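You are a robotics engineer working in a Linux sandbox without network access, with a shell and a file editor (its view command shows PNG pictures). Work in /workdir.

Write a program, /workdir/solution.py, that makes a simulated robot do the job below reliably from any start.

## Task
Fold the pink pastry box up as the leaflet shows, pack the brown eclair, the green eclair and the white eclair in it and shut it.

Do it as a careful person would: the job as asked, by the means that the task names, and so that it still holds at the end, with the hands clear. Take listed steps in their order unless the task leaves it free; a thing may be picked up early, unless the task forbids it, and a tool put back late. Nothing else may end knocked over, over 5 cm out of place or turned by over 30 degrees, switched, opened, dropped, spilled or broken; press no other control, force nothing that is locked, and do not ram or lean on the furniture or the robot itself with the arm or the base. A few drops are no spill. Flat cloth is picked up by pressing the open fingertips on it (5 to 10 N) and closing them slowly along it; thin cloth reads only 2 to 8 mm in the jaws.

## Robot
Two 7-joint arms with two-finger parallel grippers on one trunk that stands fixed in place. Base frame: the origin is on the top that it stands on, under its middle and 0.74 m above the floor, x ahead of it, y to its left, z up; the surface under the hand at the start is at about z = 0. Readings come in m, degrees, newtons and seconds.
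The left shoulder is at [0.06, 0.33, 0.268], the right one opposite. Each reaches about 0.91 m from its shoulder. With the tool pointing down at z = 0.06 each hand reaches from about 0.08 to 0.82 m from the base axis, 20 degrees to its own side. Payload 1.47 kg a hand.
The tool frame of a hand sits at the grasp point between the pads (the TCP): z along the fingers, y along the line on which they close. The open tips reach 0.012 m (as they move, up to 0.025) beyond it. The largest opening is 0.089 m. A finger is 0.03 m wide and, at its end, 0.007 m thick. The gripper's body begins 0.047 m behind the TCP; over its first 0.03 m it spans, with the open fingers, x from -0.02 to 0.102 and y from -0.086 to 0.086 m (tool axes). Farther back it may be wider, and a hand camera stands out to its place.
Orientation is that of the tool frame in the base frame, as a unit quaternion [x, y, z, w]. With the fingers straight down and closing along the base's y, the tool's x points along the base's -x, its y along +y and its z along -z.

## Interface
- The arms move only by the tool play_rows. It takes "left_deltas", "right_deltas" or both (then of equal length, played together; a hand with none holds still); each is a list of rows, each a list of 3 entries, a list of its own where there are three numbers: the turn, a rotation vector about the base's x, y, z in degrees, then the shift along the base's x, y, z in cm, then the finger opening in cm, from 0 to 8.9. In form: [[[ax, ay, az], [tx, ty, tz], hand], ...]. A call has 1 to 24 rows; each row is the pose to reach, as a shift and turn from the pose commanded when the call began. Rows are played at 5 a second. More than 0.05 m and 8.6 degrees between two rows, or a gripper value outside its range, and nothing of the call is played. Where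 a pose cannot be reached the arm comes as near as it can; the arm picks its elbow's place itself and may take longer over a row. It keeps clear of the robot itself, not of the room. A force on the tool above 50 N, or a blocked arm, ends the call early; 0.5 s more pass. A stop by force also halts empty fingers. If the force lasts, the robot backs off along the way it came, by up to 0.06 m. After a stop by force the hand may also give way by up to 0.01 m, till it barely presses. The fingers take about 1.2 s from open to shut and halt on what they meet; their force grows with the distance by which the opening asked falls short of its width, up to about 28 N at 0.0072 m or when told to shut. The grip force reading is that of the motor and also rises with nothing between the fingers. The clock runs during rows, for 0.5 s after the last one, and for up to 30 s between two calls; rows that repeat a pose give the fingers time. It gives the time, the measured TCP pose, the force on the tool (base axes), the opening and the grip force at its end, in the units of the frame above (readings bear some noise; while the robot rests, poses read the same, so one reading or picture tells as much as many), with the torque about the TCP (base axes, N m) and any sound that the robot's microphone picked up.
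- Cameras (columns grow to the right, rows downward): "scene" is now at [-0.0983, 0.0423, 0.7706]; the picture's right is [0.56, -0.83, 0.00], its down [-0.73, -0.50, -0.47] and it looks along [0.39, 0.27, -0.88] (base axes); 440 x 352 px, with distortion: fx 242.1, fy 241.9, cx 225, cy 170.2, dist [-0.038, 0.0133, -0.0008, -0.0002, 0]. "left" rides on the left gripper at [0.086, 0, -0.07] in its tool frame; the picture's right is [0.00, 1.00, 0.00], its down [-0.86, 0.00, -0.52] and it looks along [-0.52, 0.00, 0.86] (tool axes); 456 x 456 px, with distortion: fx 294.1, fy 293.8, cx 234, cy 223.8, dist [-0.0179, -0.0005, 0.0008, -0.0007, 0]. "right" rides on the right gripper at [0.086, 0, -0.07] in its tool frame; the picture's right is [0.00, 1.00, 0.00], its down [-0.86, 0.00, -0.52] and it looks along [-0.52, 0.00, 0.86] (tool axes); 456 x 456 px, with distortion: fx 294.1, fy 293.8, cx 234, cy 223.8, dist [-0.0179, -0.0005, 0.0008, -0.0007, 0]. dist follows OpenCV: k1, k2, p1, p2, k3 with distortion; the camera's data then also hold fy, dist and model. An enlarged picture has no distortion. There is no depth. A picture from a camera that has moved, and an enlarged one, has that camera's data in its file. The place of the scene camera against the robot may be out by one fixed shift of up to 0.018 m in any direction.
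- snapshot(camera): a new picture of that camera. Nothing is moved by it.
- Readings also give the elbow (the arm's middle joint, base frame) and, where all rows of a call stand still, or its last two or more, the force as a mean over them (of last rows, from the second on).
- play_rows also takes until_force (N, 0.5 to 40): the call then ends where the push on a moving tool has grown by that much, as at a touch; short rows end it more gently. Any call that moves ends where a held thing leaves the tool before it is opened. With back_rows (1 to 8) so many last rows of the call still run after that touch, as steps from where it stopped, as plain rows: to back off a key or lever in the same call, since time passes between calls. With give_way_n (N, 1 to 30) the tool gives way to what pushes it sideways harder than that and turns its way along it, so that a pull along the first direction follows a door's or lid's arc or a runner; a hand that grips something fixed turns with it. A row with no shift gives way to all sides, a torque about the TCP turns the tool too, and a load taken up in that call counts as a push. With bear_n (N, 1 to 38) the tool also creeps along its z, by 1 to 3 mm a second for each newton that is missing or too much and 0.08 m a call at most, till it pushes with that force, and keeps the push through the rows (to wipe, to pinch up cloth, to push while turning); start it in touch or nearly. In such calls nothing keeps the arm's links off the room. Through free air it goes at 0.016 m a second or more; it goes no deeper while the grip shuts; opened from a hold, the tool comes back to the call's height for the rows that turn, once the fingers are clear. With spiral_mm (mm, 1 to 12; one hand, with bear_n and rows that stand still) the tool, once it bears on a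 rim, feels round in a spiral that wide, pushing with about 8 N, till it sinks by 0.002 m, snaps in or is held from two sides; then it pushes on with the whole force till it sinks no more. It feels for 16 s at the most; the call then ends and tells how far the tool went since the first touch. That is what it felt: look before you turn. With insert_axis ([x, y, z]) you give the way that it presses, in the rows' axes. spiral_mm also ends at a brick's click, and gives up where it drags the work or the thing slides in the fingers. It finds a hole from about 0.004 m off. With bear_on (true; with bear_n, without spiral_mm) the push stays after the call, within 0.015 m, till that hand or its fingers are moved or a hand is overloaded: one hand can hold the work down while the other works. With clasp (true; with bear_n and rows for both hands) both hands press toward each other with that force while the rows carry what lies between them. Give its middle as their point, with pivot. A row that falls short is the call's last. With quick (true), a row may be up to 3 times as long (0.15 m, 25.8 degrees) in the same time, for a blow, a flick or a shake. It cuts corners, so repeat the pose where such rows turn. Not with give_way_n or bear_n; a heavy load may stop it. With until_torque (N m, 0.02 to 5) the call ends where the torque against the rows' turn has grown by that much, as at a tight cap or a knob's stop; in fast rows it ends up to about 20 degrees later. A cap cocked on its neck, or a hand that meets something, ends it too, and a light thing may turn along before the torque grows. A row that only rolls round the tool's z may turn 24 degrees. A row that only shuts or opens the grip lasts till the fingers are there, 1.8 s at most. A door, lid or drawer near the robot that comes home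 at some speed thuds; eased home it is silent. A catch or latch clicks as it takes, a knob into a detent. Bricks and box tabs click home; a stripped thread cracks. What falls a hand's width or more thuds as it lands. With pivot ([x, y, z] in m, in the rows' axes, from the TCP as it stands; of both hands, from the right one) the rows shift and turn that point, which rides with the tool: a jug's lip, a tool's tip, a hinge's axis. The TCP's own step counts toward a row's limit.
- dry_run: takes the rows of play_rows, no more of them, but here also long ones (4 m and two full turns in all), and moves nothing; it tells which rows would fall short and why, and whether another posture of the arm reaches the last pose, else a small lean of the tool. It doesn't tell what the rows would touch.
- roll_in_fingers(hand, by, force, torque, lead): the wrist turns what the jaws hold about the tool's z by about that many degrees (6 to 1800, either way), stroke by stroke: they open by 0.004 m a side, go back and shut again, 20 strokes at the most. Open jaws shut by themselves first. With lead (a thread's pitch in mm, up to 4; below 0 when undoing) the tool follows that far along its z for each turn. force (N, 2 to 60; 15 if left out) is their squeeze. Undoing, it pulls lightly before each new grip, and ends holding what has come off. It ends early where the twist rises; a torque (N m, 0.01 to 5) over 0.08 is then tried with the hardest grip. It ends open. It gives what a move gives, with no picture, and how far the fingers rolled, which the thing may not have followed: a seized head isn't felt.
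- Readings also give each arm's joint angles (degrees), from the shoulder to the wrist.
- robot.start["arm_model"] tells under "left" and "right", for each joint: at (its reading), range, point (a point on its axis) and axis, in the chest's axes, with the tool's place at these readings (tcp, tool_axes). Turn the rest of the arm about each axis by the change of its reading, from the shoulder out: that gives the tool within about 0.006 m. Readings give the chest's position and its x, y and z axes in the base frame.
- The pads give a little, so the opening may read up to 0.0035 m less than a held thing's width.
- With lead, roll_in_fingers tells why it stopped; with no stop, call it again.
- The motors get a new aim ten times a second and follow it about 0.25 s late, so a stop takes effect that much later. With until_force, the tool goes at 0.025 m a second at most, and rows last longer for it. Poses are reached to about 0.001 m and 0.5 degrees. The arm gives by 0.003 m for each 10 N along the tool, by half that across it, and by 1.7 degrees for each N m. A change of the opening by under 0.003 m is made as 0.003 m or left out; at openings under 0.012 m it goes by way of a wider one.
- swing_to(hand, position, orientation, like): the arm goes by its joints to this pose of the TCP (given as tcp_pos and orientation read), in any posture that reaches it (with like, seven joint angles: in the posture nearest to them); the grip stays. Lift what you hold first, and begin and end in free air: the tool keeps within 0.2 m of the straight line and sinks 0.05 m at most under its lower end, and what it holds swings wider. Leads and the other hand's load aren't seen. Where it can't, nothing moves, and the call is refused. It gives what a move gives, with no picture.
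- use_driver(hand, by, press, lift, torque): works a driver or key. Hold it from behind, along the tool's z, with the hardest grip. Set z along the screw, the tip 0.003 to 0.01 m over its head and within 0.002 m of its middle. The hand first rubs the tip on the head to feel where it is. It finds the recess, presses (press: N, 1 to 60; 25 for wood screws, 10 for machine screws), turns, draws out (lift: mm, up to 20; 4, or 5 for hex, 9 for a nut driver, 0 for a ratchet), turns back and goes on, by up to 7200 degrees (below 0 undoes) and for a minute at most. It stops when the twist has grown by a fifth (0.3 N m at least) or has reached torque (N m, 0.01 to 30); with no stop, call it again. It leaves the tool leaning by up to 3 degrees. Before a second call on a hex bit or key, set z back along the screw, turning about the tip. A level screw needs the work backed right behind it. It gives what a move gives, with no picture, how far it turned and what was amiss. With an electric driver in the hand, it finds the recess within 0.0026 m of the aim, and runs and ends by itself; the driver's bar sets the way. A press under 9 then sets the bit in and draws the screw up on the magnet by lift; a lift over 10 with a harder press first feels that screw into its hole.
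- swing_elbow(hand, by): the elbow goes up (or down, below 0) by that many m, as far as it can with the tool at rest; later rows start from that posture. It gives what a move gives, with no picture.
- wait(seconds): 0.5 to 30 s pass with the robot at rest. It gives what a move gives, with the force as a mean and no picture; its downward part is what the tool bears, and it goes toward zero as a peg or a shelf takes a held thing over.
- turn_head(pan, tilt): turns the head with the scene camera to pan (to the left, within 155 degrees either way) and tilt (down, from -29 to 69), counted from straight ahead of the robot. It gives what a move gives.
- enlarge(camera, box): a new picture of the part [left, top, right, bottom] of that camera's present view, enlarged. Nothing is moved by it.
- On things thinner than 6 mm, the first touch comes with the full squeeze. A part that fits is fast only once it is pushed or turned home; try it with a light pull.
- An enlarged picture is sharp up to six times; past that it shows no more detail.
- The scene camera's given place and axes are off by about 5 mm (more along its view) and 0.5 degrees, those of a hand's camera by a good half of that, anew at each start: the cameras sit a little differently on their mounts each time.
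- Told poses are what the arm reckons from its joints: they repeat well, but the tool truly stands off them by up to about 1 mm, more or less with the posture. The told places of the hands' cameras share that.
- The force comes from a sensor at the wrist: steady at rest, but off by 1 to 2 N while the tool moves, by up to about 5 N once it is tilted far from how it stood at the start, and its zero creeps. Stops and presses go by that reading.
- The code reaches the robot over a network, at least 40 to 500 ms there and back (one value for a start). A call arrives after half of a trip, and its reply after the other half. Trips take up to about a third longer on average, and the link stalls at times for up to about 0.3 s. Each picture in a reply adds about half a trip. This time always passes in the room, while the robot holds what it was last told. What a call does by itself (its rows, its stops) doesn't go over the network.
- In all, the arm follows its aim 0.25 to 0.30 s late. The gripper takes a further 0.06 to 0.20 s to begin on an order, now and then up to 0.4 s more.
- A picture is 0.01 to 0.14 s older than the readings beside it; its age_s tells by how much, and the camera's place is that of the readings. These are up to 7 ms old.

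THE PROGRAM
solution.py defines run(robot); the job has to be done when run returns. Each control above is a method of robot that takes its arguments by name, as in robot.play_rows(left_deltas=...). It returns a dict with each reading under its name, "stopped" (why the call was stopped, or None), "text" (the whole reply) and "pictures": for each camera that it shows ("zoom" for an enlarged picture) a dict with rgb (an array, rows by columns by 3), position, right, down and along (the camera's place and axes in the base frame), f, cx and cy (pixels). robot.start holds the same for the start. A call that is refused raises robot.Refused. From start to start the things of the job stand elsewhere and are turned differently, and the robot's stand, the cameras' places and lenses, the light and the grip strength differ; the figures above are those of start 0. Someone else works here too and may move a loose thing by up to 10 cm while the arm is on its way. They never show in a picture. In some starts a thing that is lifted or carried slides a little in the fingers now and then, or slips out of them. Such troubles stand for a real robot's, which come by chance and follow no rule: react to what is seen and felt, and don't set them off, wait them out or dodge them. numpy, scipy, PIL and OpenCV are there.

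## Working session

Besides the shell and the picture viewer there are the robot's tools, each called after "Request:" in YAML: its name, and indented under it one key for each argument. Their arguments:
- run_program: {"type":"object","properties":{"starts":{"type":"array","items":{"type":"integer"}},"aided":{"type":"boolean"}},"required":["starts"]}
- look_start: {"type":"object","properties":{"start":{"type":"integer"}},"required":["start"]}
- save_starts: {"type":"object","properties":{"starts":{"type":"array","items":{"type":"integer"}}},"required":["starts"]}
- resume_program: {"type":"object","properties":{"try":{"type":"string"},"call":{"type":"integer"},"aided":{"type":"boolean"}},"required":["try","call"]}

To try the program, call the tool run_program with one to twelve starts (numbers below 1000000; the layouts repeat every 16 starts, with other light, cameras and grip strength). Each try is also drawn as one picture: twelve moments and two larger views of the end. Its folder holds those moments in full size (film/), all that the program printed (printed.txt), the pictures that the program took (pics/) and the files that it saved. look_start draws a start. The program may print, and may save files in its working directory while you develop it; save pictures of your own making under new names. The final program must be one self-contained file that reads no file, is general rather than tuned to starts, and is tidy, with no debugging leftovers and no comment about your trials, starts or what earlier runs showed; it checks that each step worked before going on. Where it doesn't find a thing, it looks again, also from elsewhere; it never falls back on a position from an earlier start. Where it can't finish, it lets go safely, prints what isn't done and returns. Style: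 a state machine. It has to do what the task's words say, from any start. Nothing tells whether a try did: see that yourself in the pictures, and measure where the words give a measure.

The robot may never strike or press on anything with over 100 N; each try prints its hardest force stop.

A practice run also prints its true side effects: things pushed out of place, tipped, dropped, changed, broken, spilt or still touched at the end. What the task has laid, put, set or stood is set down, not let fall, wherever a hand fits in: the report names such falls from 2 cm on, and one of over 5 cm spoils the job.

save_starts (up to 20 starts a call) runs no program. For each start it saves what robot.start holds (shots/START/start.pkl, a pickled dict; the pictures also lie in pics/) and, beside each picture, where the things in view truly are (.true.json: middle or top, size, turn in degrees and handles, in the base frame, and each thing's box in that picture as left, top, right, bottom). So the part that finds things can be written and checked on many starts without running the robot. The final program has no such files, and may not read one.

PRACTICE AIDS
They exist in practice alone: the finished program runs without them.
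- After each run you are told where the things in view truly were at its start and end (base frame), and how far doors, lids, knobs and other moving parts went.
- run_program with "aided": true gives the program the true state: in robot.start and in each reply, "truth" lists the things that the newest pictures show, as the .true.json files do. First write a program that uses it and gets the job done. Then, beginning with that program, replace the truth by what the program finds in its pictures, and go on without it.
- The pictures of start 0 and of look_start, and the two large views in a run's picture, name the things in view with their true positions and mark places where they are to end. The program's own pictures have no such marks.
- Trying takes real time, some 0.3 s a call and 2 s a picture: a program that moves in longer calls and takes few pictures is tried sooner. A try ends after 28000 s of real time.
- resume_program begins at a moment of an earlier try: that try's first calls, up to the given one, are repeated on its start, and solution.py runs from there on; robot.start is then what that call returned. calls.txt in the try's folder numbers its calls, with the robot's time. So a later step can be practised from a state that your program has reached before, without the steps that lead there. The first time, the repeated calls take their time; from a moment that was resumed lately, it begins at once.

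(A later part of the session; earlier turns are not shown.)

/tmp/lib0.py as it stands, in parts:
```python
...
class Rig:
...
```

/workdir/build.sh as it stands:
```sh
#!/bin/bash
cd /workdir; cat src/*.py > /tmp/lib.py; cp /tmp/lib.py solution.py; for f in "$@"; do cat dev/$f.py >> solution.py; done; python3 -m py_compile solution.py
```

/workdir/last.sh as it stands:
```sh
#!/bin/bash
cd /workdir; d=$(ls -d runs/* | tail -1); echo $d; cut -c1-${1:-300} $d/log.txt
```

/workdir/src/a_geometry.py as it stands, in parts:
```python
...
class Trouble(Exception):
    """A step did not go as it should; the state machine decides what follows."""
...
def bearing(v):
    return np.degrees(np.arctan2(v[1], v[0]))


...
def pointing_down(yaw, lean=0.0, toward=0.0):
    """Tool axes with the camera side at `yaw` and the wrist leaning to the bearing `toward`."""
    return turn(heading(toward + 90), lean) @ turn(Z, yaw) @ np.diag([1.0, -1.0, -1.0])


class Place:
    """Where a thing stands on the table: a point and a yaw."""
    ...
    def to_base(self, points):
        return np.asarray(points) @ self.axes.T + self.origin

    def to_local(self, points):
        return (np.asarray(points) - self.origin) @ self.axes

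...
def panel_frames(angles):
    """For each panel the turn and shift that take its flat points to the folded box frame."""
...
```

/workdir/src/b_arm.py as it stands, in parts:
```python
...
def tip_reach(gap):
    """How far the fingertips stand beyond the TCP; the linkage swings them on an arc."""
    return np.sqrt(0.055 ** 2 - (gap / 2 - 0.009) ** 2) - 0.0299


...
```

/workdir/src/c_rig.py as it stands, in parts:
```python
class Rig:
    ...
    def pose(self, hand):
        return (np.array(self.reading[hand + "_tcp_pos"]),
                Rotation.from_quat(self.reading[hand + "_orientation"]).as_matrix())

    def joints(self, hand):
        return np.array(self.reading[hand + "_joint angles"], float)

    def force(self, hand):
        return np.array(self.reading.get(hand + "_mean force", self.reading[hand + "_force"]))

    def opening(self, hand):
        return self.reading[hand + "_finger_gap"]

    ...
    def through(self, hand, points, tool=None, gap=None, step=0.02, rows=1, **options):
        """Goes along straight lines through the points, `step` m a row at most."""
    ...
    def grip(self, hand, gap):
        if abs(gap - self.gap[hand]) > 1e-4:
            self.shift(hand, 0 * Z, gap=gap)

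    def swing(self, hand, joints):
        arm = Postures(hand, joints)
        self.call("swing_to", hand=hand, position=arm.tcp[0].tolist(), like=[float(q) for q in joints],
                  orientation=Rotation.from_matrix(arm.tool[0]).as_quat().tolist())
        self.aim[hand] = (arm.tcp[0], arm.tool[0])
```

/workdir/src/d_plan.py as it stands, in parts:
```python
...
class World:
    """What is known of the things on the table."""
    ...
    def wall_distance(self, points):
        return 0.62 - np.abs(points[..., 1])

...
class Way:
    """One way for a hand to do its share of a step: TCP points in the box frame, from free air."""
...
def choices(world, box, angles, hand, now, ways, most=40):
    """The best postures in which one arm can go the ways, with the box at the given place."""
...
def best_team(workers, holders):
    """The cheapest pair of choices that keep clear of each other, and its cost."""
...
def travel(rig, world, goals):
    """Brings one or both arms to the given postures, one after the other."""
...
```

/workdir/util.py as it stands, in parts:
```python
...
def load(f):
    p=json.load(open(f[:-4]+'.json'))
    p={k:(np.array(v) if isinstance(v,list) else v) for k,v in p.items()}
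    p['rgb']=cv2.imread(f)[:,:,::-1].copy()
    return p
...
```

View /workdir/start0/pics/000_scene.png

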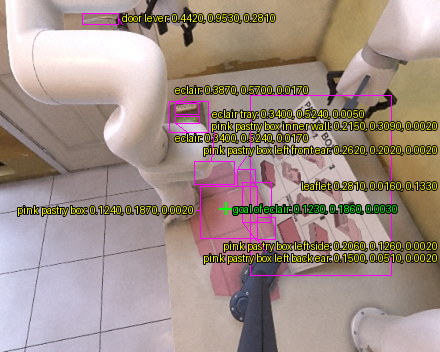

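```bash
cd /workdir && cat dev/e5.py; python3 -c "
import json
d=json.load(open('shots/1/pics/000_scene.true.json'))
for t in d['things']: print(t)
"; ls view; ls runs/011_start1 runs/011_start1/*/ | head -50
```

```text
def press(g,h,P,R,gap,N,swing=True):
    c=[R@[x,y,tipz(gap)] for x in(-.015,.015) for y in(-gap/2-.005,gap/2+.005)]
    p=P-R@[0,0,tipz(gap)];p[2]=P[2]-min(k[2] for k in c)
    if swing: g.swing(h,p+[0,0,.12],R,posture(h,p,R))
    g.move(h,p+[0,0,.006],R,g=gap,n=8)
    f0=g.force(h)
    g.move(h,p-[0,0,.005],step=.001,until_force=2)
    if N: g.move(h,n=4,bear_n=N,bear_on=True,insert_axis=[0,0,-1])
    return f0,g.cmd[h][0][2]-p[2]
def run(robot):
    g=Rig(robot); B=Box([.2043,-.1293],-19.7)
    robot.turn_head(pan=-15,tilt=62)
    Z=[170,90,290,190]
    press(g,'left',B.P(-.04,.04,.003),frame(B.D(0,0,-1),B.D(-1,1,0)),.03,20);g.state('left')
    o=tr(g,'','box');B=Box(o['box'][0],-19.7)
    gap=.03;y=-.035
    RR=frame([0,0,-1],B.D(1,0,0)); off=RR@[-.015,0,tipz(gap)]
    f0,dz=press(g,'right',B.P(.15,y,0),RR,gap,0)
    at=lambda x,z:B.P(x,y,z+dz)-off
    g.move('right',at(.135,-.0003),RR)
    g.move('right',at(.120,-.0003),step=.001,until_force=2)
    xe=(B.R.T@(g.cmd['right'][0]+off-B.c))[0];log('edge',xe,dz)
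    L=.051;x0=xe-L
    for d in(.002,.004,.006,.008):
        g.move('right',at(xe-d,-.0003));g.state('right')
    for a0,a1 in((0,2),(2,4),(4,8),(8,16),(16,30),(30,60)):
        D=lambda a:d*np.interp(a,np.radians([10,40]),[1,.3])
        g.play({'right':[(at(x0+L*np.cos(a)-D(a),.0002+L*np.sin(a)),RR,gap) for a in np.radians(np.linspace(a0,a1,6))]});tr(g,'',a1,box=Z)
    g.move('right',at(x0+.06,.03),step=.005)
    g.move('right',at(x0+.06,.01),step=.01)
    r=.035
    def pol(a,d=.0015):
        a=np.radians(a);return at(x0+r*np.cos(a)+d*np.sin(a),.0015+r*np.sin(a)-d*np.cos(a))
    g.move('right',pol(90),step=.005)
    for a in(140,155,165,175):
        g.play({'right':[(pol(t),RR,gap) for t in np.linspace(90,a,12)]});tr(g,'',a,box=Z)
        g.play({'right':[(pol(t),RR,gap) for t in np.linspace(a,65,12)]});tr(g,'','rel',box=Z)
    g.move('right',B.P(.06,0,.1));g.move('right',B.P(0,0,.1));g.state('right');g.state('left');robot.turn_head(pan=0,tilt=-20)
{'name': 'pink pastry box', 'centre': [0.204, -0.129, 0.002], 'size': [0.153, 0.138, 0.003], 'yaw': -20.0, 'tilt': 0, 'foot_top_z': [0.0, 0.003], 'box': [141, 174, 198, 232]}
{'name': 'eclair', 'centre': [0.161, -0.476, 0.017], 'size': [0.034, 0.096, 0.026], 'yaw': -180.0, 'tilt': 0, 'foot_top_z': [0.004, 0.03]}
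{'name': 'pink pastry box inside', 'top': [0.205, -0.128, 0.003], 'size': [0.126, 0.101], 'yaw': -20.0}
{'name': 'eclair', 'centre': [0.095, -0.48, 0.017], 'size': [0.034, 0.096, 0.026], 'yaw': -177.0, 'tilt': 0, 'foot_top_z': [0.004, 0.03]}
{'name': 'eclair', 'centre': [0.029, -0.484, 0.017], 'size': [0.034, 0.096, 0.026], 'yaw': -174.0, 'tilt': 0, 'foot_top_z': [0.004, 0.03], 'box': [268, 151, 287, 172]}
{'name': 'pink pastry box right back ear', 'centre': [0.332, -0.075, 0.002], 'handles': [[0.336, -0.053, 0.002]], 'moves': 'turns', 'axis': [0.94, -0.34, 0.0], 'pivot': [0.323, -0.102, 0.002], 'now': 0.0, 'shut_open': [90.0, 0.0], 'box': [123, 179, 142, 197]}
{'name': 'pink pastry box right lid wing', 'centre': [0.354, 0.016, 0.002], 'handles': [[0.373, 0.022, 0.002]], 'moves': 'turns', 'axis': [-0.34, -0.94, 0.0], 'pivot': [0.335, 0.02, 0.002], 'now': 0.0, 'shut_open': [90.0, 0.0], 'box': [92, 195, 126, 215]}
{'name': 'pink pastry box right side', 'centre': [0.301, -0.164, 0.002], 'moves': 'turns', 'axis': [-0.34, -0.94, 0.0], 'pivot': [0.276, -0.155, 0.002], 'now': -0.0, 'shut_open': [90.0, 0.0], 'box': [138, 163, 179, 191]}
{'name': 'pink pastry box lid', 'centre': [0.267, 0.044, 0.002], 'moves': 'turns', 'axis': [0.94, -0.34, 0.0], 'pivot': [0.245, -0.016, 0.002], 'now': 0.0, 'shut_open': [90.0, 0.0], 'box': [90, 199, 142, 257]}
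{'name': 'pink pastry box back wall', 'centre': [0.236, -0.04, 0.002], 'moves': 'turns', 'axis': [0.94, -0.34, 0.0], 'pivot': [0.228, -0.064, 0.002], 'now': -0.0, 'shut_open': [90.0, 0.0], 'box': [127, 191, 158, 239]}
{'name': 'pink pastry box lid flap', 'centre': [0.296, 0.124, 0.002], 'handles': [[0.3, 0.137, 0.002]], 'moves': 'turns', 'axis': [0.94, -0.34, 0.0], 'pivot': [0.288, 0.104, 0.002], 'now': 0.0, 'shut_open': [90.0, 0.0], 'box': [78, 217, 101, 259]}
{'name': 'pink pastry box right front ear', 'centre': [0.268, -0.253, 0.002], 'handles': [[0.257, -0.273, 0.002]], 'moves': 'turns', 'axis': [-0.94, 0.34, 0.0], 'pivot': [0.279, -0.226, 0.002], 'now': -0.0, 'shut_open': [90.0, 0.0], 'box': [174, 158, 194, 174]}
{'name': 'eclair tray', 'centre': [0.095, -0.48, 0.005], 'size': [0.21, 0.14, 0.01], 'yaw': -177.0, 'tilt': 0, 'foot_top_z': [0.0, 0.01], 'box': [261, 139, 296, 182]}
{'name': 'pink pastry box left lid wing', 'centre': [0.182, 0.078, 0.002], 'handles': [[0.171, 0.094, 0.002]], 'moves': 'turns', 'axis': [0.34, 0.94, 0.0], 'pivot': [0.199, 0.068, 0.002], 'now': 0.0, 'shut_open': [90.0, 0.0], 'box': [104, 239, 140, 267]}
{'name': 'pink pastry box front wall', 'centre': [0.172, -0.219, 0.002], 'moves': 'turns', 'axis': [-0.94, 0.34, 0.0], 'pivot': [0.181, -0.195, 0.002], 'now': -0.0, 'shut_open': [90.0, 0.0], 'box': [180, 168, 212, 212]}
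{'name': 'pink pastry box left back ear', 'centre': [0.14, -0.006, 0.002], 'handles': [[0.157, 0.011, 0.002]], 'moves': 'turns', 'axis': [0.94, -0.34, 0.0], 'pivot': [0.13, -0.033, 0.002], 'now': 0.0, 'shut_open': [90.0, 0.0], 'box': [142, 231, 165, 251]}
all.png
blank.png
leaflet.png
m.png
runs/011_start1:
calls.txt
film
film.png
log.txt
pics
printed.txt
solution.py

runs/011_start1/film/:
00_0s.png
01_7s.png
02_17s.png
03_23s.png
04_28s.png
05_34s.png
06_45s.png
07_54s.png
08_61s.png
09_69s.png
10_81s.png
11_84s.png

runs/011_start1/pics/:
000_left.json
000_left.png
000_right.json
000_right.png
000_scene.json
000_scene.png
007_scene.json
007_scene.png
021_zoom.json
021_zoom.png
024_zoom.json
024_zoom.png
026_zoom.json
026_zoom.png
028_zoom.json
028_zoom.png
031_zoom.json
031_zoom.png
033_zoom.json
033_zoom.png
040_zoom.json
040_zoom.png
042_zoom.json
042_zoom.png
045_zoom.json
045_zoom.png
```

View /workdir/view/leaflet.png

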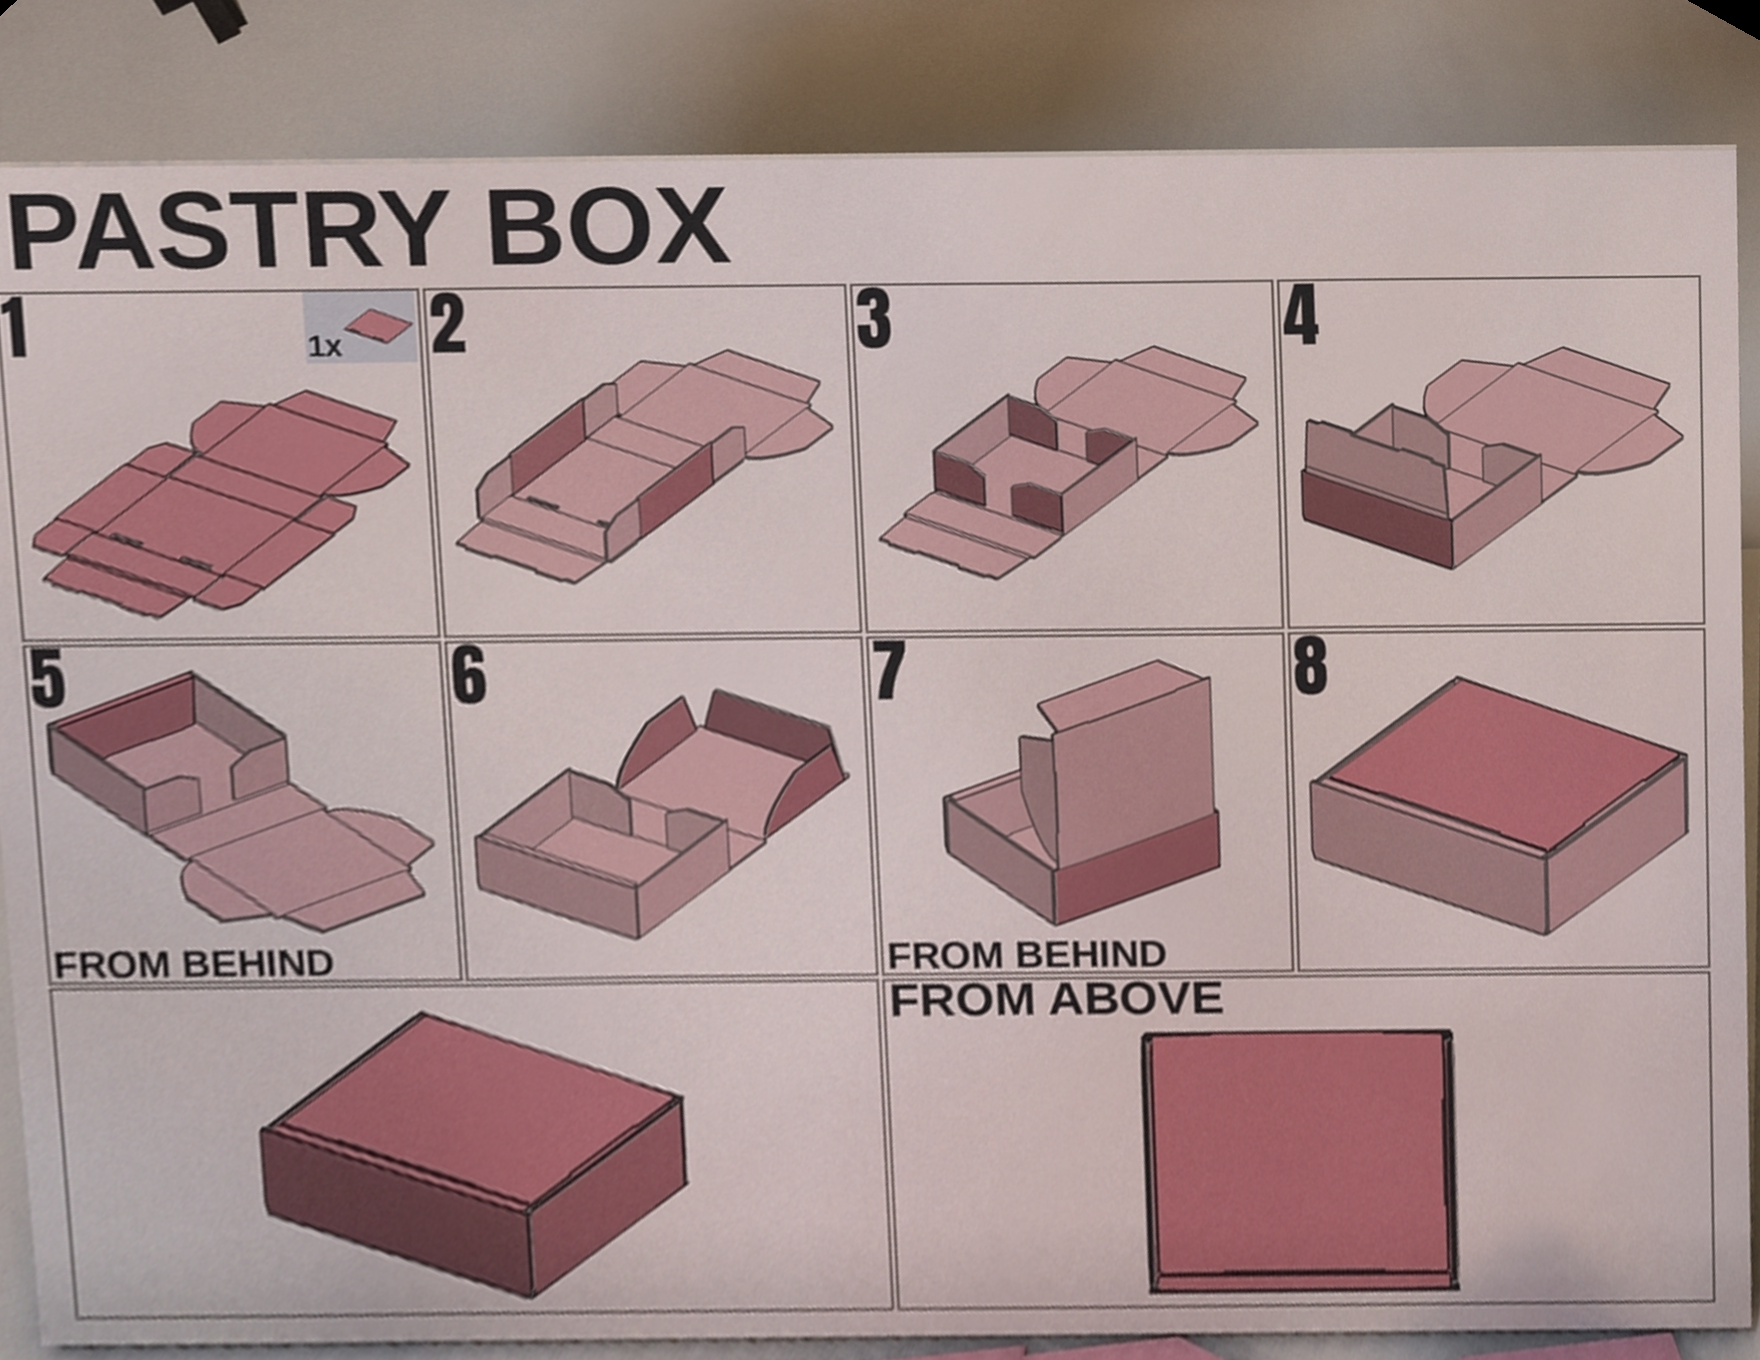

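View /workdir/view/all.png

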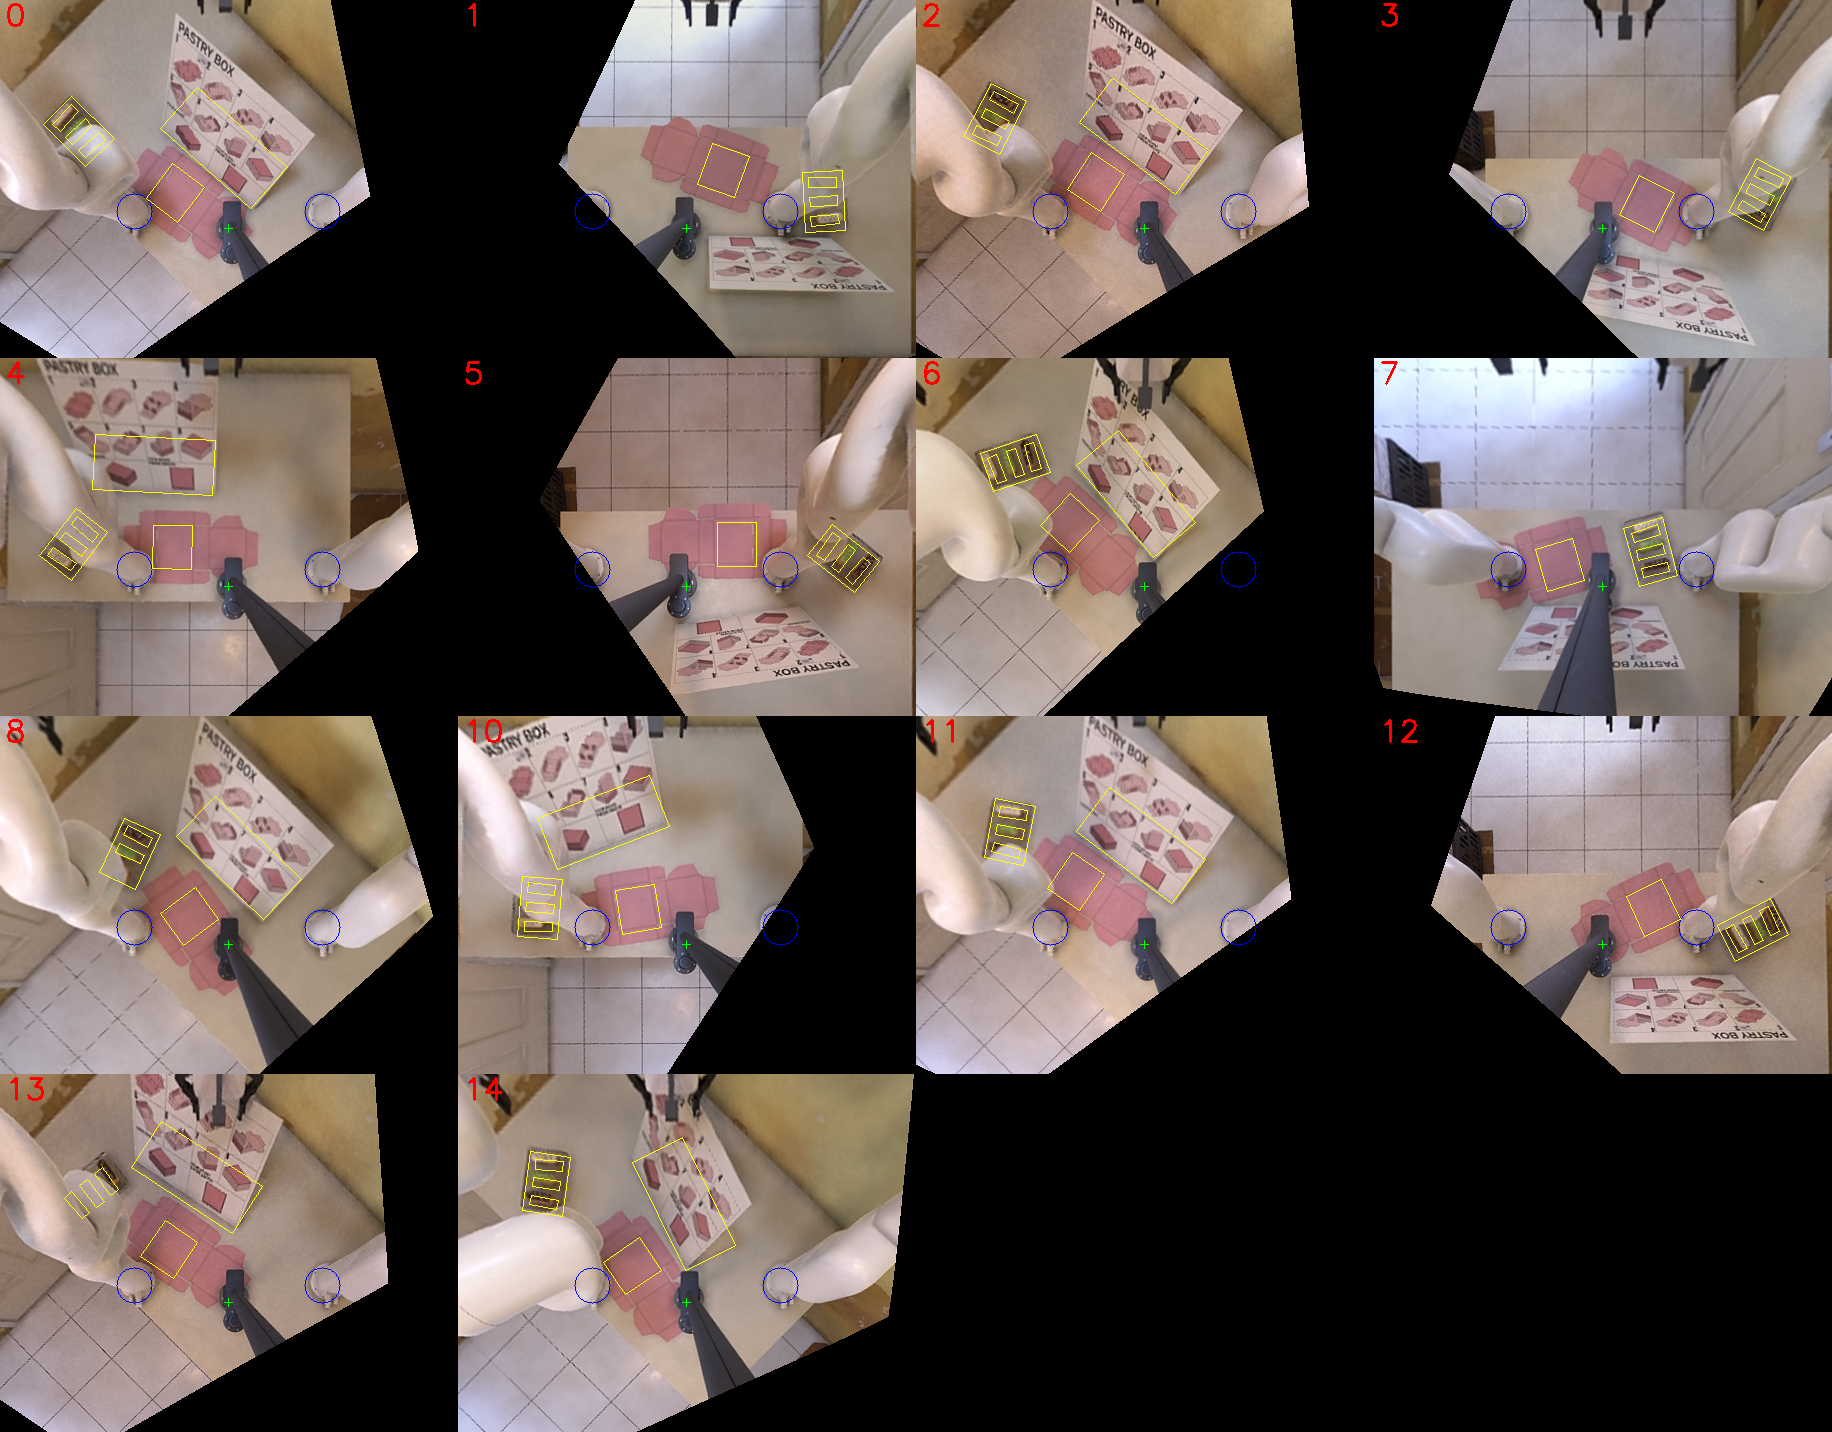

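View /workdir/runs/011_start1/film.png

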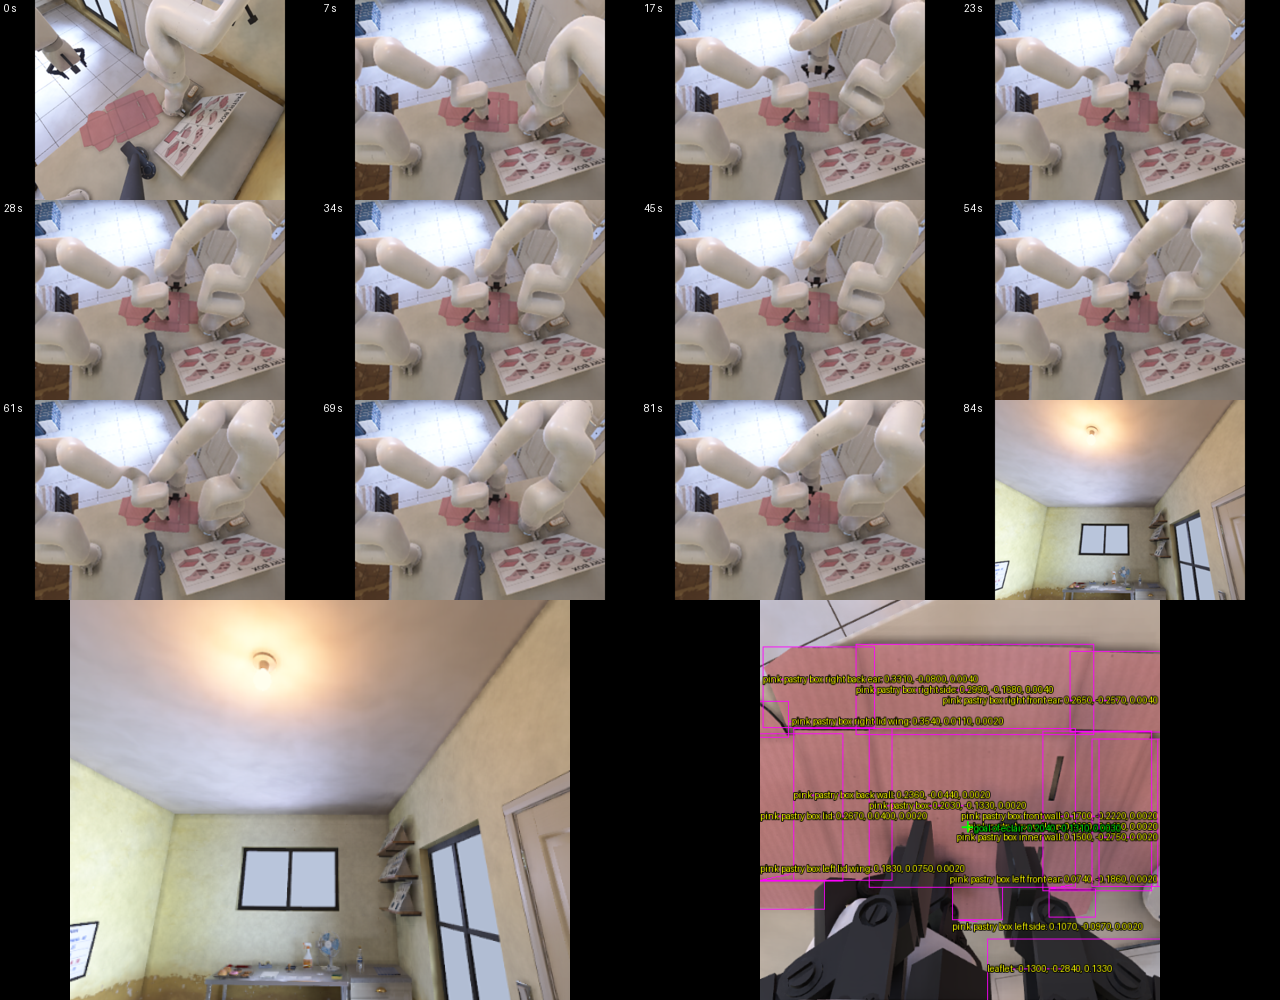

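```bash
cd /workdir && python3 - <<'E'
import re
s=open('src/d_plan.py').read()
s=s.replace("return 0.62 - np.abs(points[..., 1])","return 0.72 - np.abs(points[..., 1])")
open('src/d_plan.py','w').write(s)
E
cat > src/f_fold.py <<'E'


# ---------------------------------------------------------------- holding and folding

HOLD_FORCE = 25
EDGE_SQUEEZE = 0.008
ABOVE_WALLS = 0.075


def standing_on(spots, tool, gap):
    """The TCP that puts the lowest part of the fingertips on a spot."""
    corners = np.array([(x * FINGER_HALF_WIDTH, y * (gap / 2 + FINGER_THICKNESS), tip_reach(gap))
                        for x in (-1, 1) for y in (-1, 1)]) @ tool.T
    return np.asarray(spots) - corners[corners[:, 2] < corners[:, 2].min() + 1e-4].mean(0)


class Crease:
    """A panel's crease in the box frame, with the panel itself unfolded."""

    def __init__(self, name, angles):
        panel = PANELS[name]
        axes, shift = panel_frames(angles)[panel.parent]
        self.pivot = axes @ panel.pivot + shift
        self.outward, self.axis, self.up = axes @ panel.outward, axes @ panel.axis, axes @ Z

    def at(self, radius, degrees, along=0.0, behind=0.0):
        """A point of the panel folded that far, or `behind` it on its outer face."""
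        c, s = np.cos(np.radians(degrees)), np.sin(np.radians(degrees))
        return (self.pivot + self.axis * along + self.outward * (radius * c + behind * s)
                + self.up * (radius * s - behind * c))


def holding_ways(spots, away):
    """Shut fingers pressing on one of the spots, upright or leaning away from the work."""
    ways = []
    for x, y in spots:
        for lean, toward in [(0, 0)] + [(lean, away + t) for lean in (20, 35) for t in (-60, 0, 60)]:
            for yaw in range(0, 360, 45):
                tool = pointing_down(toward + yaw, lean, toward)
                point = standing_on([x, y, CARD], tool, 0)
                ways.append(Way([point + tool[:, 2] * ABOVE_WALLS / tool[2, 2], point], tool, 0.0, lean / 100))
    return ways


def touch_down(rig, hand, point):
    """Lowers the hand to where it should touch; tells how much higher it did."""
    rig.through(hand, point + 0.005 * Z)
    if not rig.through(hand, point - 0.005 * Z, step=0.001, until_force=2):
        raise Trouble("felt nothing under the fingers")
    return rig.aim[hand][0][2] - point[2]


def hold(rig, world, choice, force=HOLD_FORCE):
    touch_down(rig, choice.hand, world.box.to_base(choice.way.points[-1]))
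    rig.shift(choice.hand, 0 * Z, rows=4, bear_n=force, bear_on=True, insert_axis=[0, 0, -1])


def let_go(rig, world, choice):
    rig.aim[choice.hand] = rig.pose(choice.hand)
    rig.through(choice.hand, [rig.aim[choice.hand][0] + 0.015 * Z, world.box.to_base(choice.way.points[0])])


def raising_ways(name, reach, alongs, over):
    crease = Crease(name, {})
    ways = []
    for along, yaw, lean in itertools.product(alongs, (0, 180), (0, -20, 20)):
        out = bearing(crease.outward)
        tool = pointing_down(out + yaw, lean, out + 90)
        offset = standing_on(crease.outward * FINGER_HALF_WIDTH, tool, 0)
        start = crease.at(reach + 0.012, 0, along) * [1, 1, 0]
        spots = [start + ABOVE_WALLS * Z, start, crease.at(reach, 45, along), crease.at(0.7 * reach, 90, along),
                 crease.at(0.7 * reach, over, along), crease.at(ABOVE_WALLS, 80, along)]
        ways.append(Way(spots + offset, tool, 0.0, abs(lean) / 60, along=along, offset=offset))
    return ways
E
cat > dev/h.py <<'E'

import time, pickle
LOG=open('log.txt','w')
def log(*a):
    print(*a,file=LOG); LOG.flush()
np.set_printoptions(precision=4,suppress=True,linewidth=200)
_call=Rig.call
DATA=[]
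def _logged(self,name,**kw):
    try: return _call(self,name,**kw)
    finally:
        for k,v in self.reading.items():
            if k not in ('truth','pictures','text','stopped','time_s') and not k.startswith(('left_','right_','chest','head')) and not any(w in k for w in('joints allow','stopped in row')): log('  NOTE',k,':',str(v)[:200])
Rig.call=_logged
def short(n): return ''.join(w[0] for w in n.split())
def truth(rig,world,tag='',cams=('scene',),place=True,zoom=None):
    th={}
    for c in cams:
        r=rig.robot.snapshot(camera=c) if zoom is None else rig.robot.enlarge(camera=c,box=zoom)
        for t in r['truth']: th[t['name']]=t
    A,B=[],[]
    for n,p in PANELS.items():
        t=th.get('pink pastry box '+n)
        if t:
            world.angles[n]=t['now']
    fr=panel_frames(world.angles)
    for n,p in PANELS.items():
        t=th.get('pink pastry box '+n)
        if t:
            ax,sh=fr[p.parent]; pv=p.pivot.copy()
            if 'ear' in n: pv[0]=np.sign(pv[0])*.1025
            A.append((ax@pv+sh)[:2]);B.append(t['pivot'][:2])
    b=th.get('pink pastry box')
    if b: A.append([0,0]);B.append(b['centre'][:2])
    if len(A)>=3 and place:
        A=np.array(A)@[1,1j];B=np.array(B)@[1,1j]
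        w=((B-B.mean())*(A-A.mean()).conj()).sum();w/=abs(w);o=B.mean()-w*A.mean()
        world.box=Place(o.real,o.imag,np.degrees(np.angle(w)))
    log(tag,'t',rig.reading['time_s'],'box',world.box.origin[:2],round(world.box.yaw,1),len(A),'tilt',b and b['tilt'],{short(n):a for n,a in world.angles.items() if abs(a)>.4 and 'pink pastry box '+n in th},'FL',rig.force('left'),'FR',rig.force('right'))
    return th
def world1():
    w=World();w.box=Place(.2043,-.1293,-19.7);w.leaflet=Place(-.13,-.284,89);w.tray=Place(.095,-.48,-177);return w
def plan_team(rig,world,work,holds,angles=None,only=None):
    t=time.time();best=(np.inf,None)
    for h in only or HANDS:
        W=choices(world,world.box,angles or world.angles,h,rig.joints(h),work)
        H=choices(world,world.box,angles or world.angles,OTHER[h],rig.joints(OTHER[h]),holds,150) if W else []
        c=best_team(W,H);log('  plan',h,len(W),len(H),round(c[0],2))
        if c[0]<best[0]: best=c
    if best[1] is None: raise Trouble('no team')
    for c in best[1]: log('  ',c.hand,c.joints[0].round(),'z',c.way.tool[:,2].round(2),'x',c.way.tool[:,0].round(2),round(c.cost,2),round(time.time()-t,1))
    return best[1]
def go(rig,world,team):
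    for c in team: rig.grip(c.hand,c.way.gap)
    travel(rig,world,{c.hand:c.joints[0] for c in team})
def st(rig,h,tag=''):
    log(tag,h,'t',rig.reading['time_s'],'err',((rig.pose(h)[0]-rig.aim[h][0])*1e3).round(1),'F',rig.force(h),'gap',rig.opening(h))
E
cat > dev/t1.py <<'E'
def run(robot):
    rig=Rig(robot);w=world1();robot.turn_head(pan=-15,tilt=62)
    rig.swing('right',np.array([0,-15,0,119,0,76,91.]))
    name='right side';L=PANELS[name].depth;cr=Crease(name,{})
    team=plan_team(rig,w,raising_ways(name,L,(0,),160)[::3],holding_ways([(-.03,0)],180),{name:90})
    go(rig,w,team);wk,hd=team;h=wk.hand;way=wk.way
    hold(rig,w,hd);truth(rig,w,'held')
    dz=touch_down(rig,h,w.box.to_base(way.points[1]))
    P=lambda p:w.box.to_base(p+way.offset)+fix
    fix=dz*Z
    rig.through(h,P(cr.at(L-.006,0,0,.0017)),w.box.axes@way.tool,step=.001,until_force=2.5)
    e=(w.box.to_local(rig.aim[h][0])-way.offset-cr.pivot)@cr.outward-L;log('dz',dz,'edge',e)
    fix=fix+w.box.axes@cr.outward*e
    def fb(tag):
        F=rig.force(h)@w.box.axes;p=w.box.to_local(rig.pose(h)[0]-fix)-way.offset-cr.pivot
        log(tag,'F out,up',round(F@cr.outward,1),F[2],'p',round(p@cr.outward*1e3,1),round(p[2]*1e3,1))
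    rig.through(h,P(cr.at(L-EDGE_SQUEEZE,0,0,.0017)),step=.003);fb('sq')
    for a0,a1 in((0,12),(12,24),(24,36),(36,48)):
        rig.through(h,[P(cr.at(L-EDGE_SQUEEZE,a,0,.0015)) for a in np.linspace(a0,a1,4)[1:]]);fb(a1)
    truth(rig,w,'48',(h,),False)
    r=.035
    rig.through(h,P(cr.at(r,90,0,.0015)),step=.005);fb(90);truth(rig,w,'90',(h,),False)
    for a in(130,145,160,172):
        rig.through(h,[P(cr.at(r,t,0,.0015)) for t in np.linspace(90,a,10)]);fb(a);truth(rig,w,a,(h,),False)
        rig.through(h,[P(cr.at(r,t,0,.0015)) for t in np.linspace(a,60,10)]);truth(rig,w,'rel',(h,),False)
    rig.through(h,w.box.to_base(way.points[-1]))
    let_go(rig,w,hd);st(rig,hd.hand);truth(rig,w,'end')
E
./build.sh h t1
```

```text
(no output)
```

Request:
run_program:
  starts: [1]
  aided: true

```text
start 1: the program crashed; ended at 9 s after 4 calls; force stops 0; side effects: none; picture: runs/015_start1/film.png
truly, at the start (base frame, m): pink pastry box middle [0.204, -0.129, 0.002], turned -20.0 degrees; eclair middle [0.161, -0.476, 0.017], turned -180.0 degrees; pink pastry box inside top [0.205, -0.128, 0.003], turned -20.0 degrees; eclair middle [0.095, -0.48, 0.017], turned -177.0 degrees; eclair middle [0.029, -0.484, 0.017], turned -174.0 degrees; pink pastry box right back ear middle [0.332, -0.075, 0.002], turned to 0.0 degrees (shut 90.0, open 0.0); pink pastry box right lid wing middle [0.354, 0.016, 0.002], turned to 0.0 degrees (shut 90.0, open 0.0); pink pastry box right side middle [0.301, -0.164, 0.002], turned to -0.0 degrees (shut 90.0, open 0.0); pink pastry box lid middle [0.267, 0.044, 0.002], turned to 0.0 degrees (shut 90.0, open 0.0); pink pastry box back wall middle [0.236, -0.04, 0.002], turned to -0.0 degrees (shut 90.0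, open 0.0); pink pastry box lid flap middle [0.296, 0.124, 0.002], turned to 0.0 degrees (shut 90.0, open 0.0); pink pastry box right front ear middle [0.268, -0.253, 0.002], turned to -0.0 degrees (shut 90.0, open 0.0); eclair tray middle [0.095, -0.48, 0.005], turned -177.0 degrees; pink pastry box left lid wing middle [0.182, 0.078, 0.002], turned to 0.0 degrees (shut 90.0, open 0.0); pink pastry box front wall middle [0.172, -0.219, 0.002], turned to -0.0 degrees (shut 90.0, open 0.0); pink pastry box left back ear middle [0.14, -0.006, 0.002], turned to 0.0 degrees (shut 90.0, open 0.0)
truly, at the end (base frame, m): pink pastry box middle [0.204, -0.129, 0.002], turned -20.0 degrees; pink pastry box inside top [0.205, -0.128, 0.003], turned -20.0 degrees; eclair middle [0.029, -0.484, 0.017], turned -174.0 degrees; pink pastry box right back ear middle [0.332, -0.075, 0.002], turned to 0.0 degrees (shut 90.0, open 0.0); pink pastry box right lid wing middle [0.354, 0.016, 0.002], turned to 0.0 degrees (shut 90.0, open 0.0); pink pastry box right side middle [0.301, -0.164, 0.002], turned to -0.0 degrees (shut 90.0, open 0.0); pink pastry box lid middle [0.267, 0.044, 0.002], turned to 0.0 degrees (shut 90.0, open 0.0); pink pastry box back wall middle [0.236, -0.04, 0.002], turned to -0.0 degrees (shut 90.0, open 0.0); pink pastry box lid flap middle [0.296, 0.124, 0.002], turned to 0.0 degrees (shut 90.0, open 0.0); pink pastry box right front ear middle [0.268, -0.253, 0.002], turned to -0.0 degrees (shut 90.0, open 0.0); pink pastry box left lid wing middle [0.182, 0.078, 0.002], turned to 0.0 degrees (shut 90.0, open 0.0); pink pastry box front wall middle [0.172, -0.219, 0.002], turned to -0.0 degrees (shut 90.0, open 0.0); pink pastry box left back ear middle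 [0.14, -0.006, 0.002], turned to 0.0 degrees (shut 90.0, open 0.0); pink pastry box wall top middle [0.163, -0.246, 0.002], turned to -0.0 degrees (shut 90.0, open 0.0); pink pastry box left side middle [0.108, -0.095, 0.002], turned to -0.0 degrees (shut 90.0, open 0.0); pink pastry box inner wall middle [0.153, -0.273, 0.002], turned to 0.0 degrees (shut 90.0, open 0.0)
truly, parts that move: pink pastry box right back ear turns from 90 (shut) to 0 (open) degrees: 0 at the start, 0 to 0 on the way, 0 at the end; pink pastry box right lid wing turns from 90 (shut) to 0 (open) degrees: 0 at the start, 0 to 0 on the way, 0 at the end; pink pastry box right side turns from 90 (shut) to 0 (open) degrees: -0 at the start, -0 to -0 on the way, -0 at the end; pink pastry box lid turns from 90 (shut) to 0 (open) degrees: 0 at the start, 0 to 0 on the way, 0 at the end; pink pastry box back wall turns from 90 (shut) to 0 (open) degrees: -0 at the start, -0 to -0 on the way, -0 at the end; pink pastry box lid flap turns from 90 (shut) to 0 (open) degrees: 0 at the start, 0 to 0 on the way, 0 at the end; pink pastry box right front ear turns from 90 (shut) to 0 (open) degrees: -0 at the start, -0 to -0 on the way, -0 at the end; pink pastry box left lid wing turns from 90 (shut) to 0 (open) degrees: 0 at the start, 0 to 0 on the way, 0 at the end
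Traceback (most recent call last):
  File "solution.py", line 712, in run
    go(rig,w,team);wk,hd=team;h=wk.hand;way=wk.way
    ~~^^^^^^^^^^^^
  File "solution.py", line 704, in go
    travel(rig,world,{c.hand:c.joints[0] for c in team})
    ~~~~~~^^^^^^^^^^^^^^^^^^^^^^^^^^^^^^^^^^^^^^^^^^^^^^
  File "solution.py", line 574, in travel
    raise Trouble("no free way for the arms")
<run_path>.Trouble: no free way for the arms
```

```bash
cd /workdir && ./last.sh
```

```text
runs/015_start1
  plan left 10 150 inf
  plan right 12 150 3.25
   right [-70.  80. 104. 149. -73.  89. 100.] z [ 0.  0. -1.] x [1. 0. 0.] 1.23 0.6
   left [ 86.  30.   8.  99. -29.  80.  12.] z [ 0.29  0.5  -0.82] x [ 0.32 -0.86 -0.41] 0.78 0.6
```

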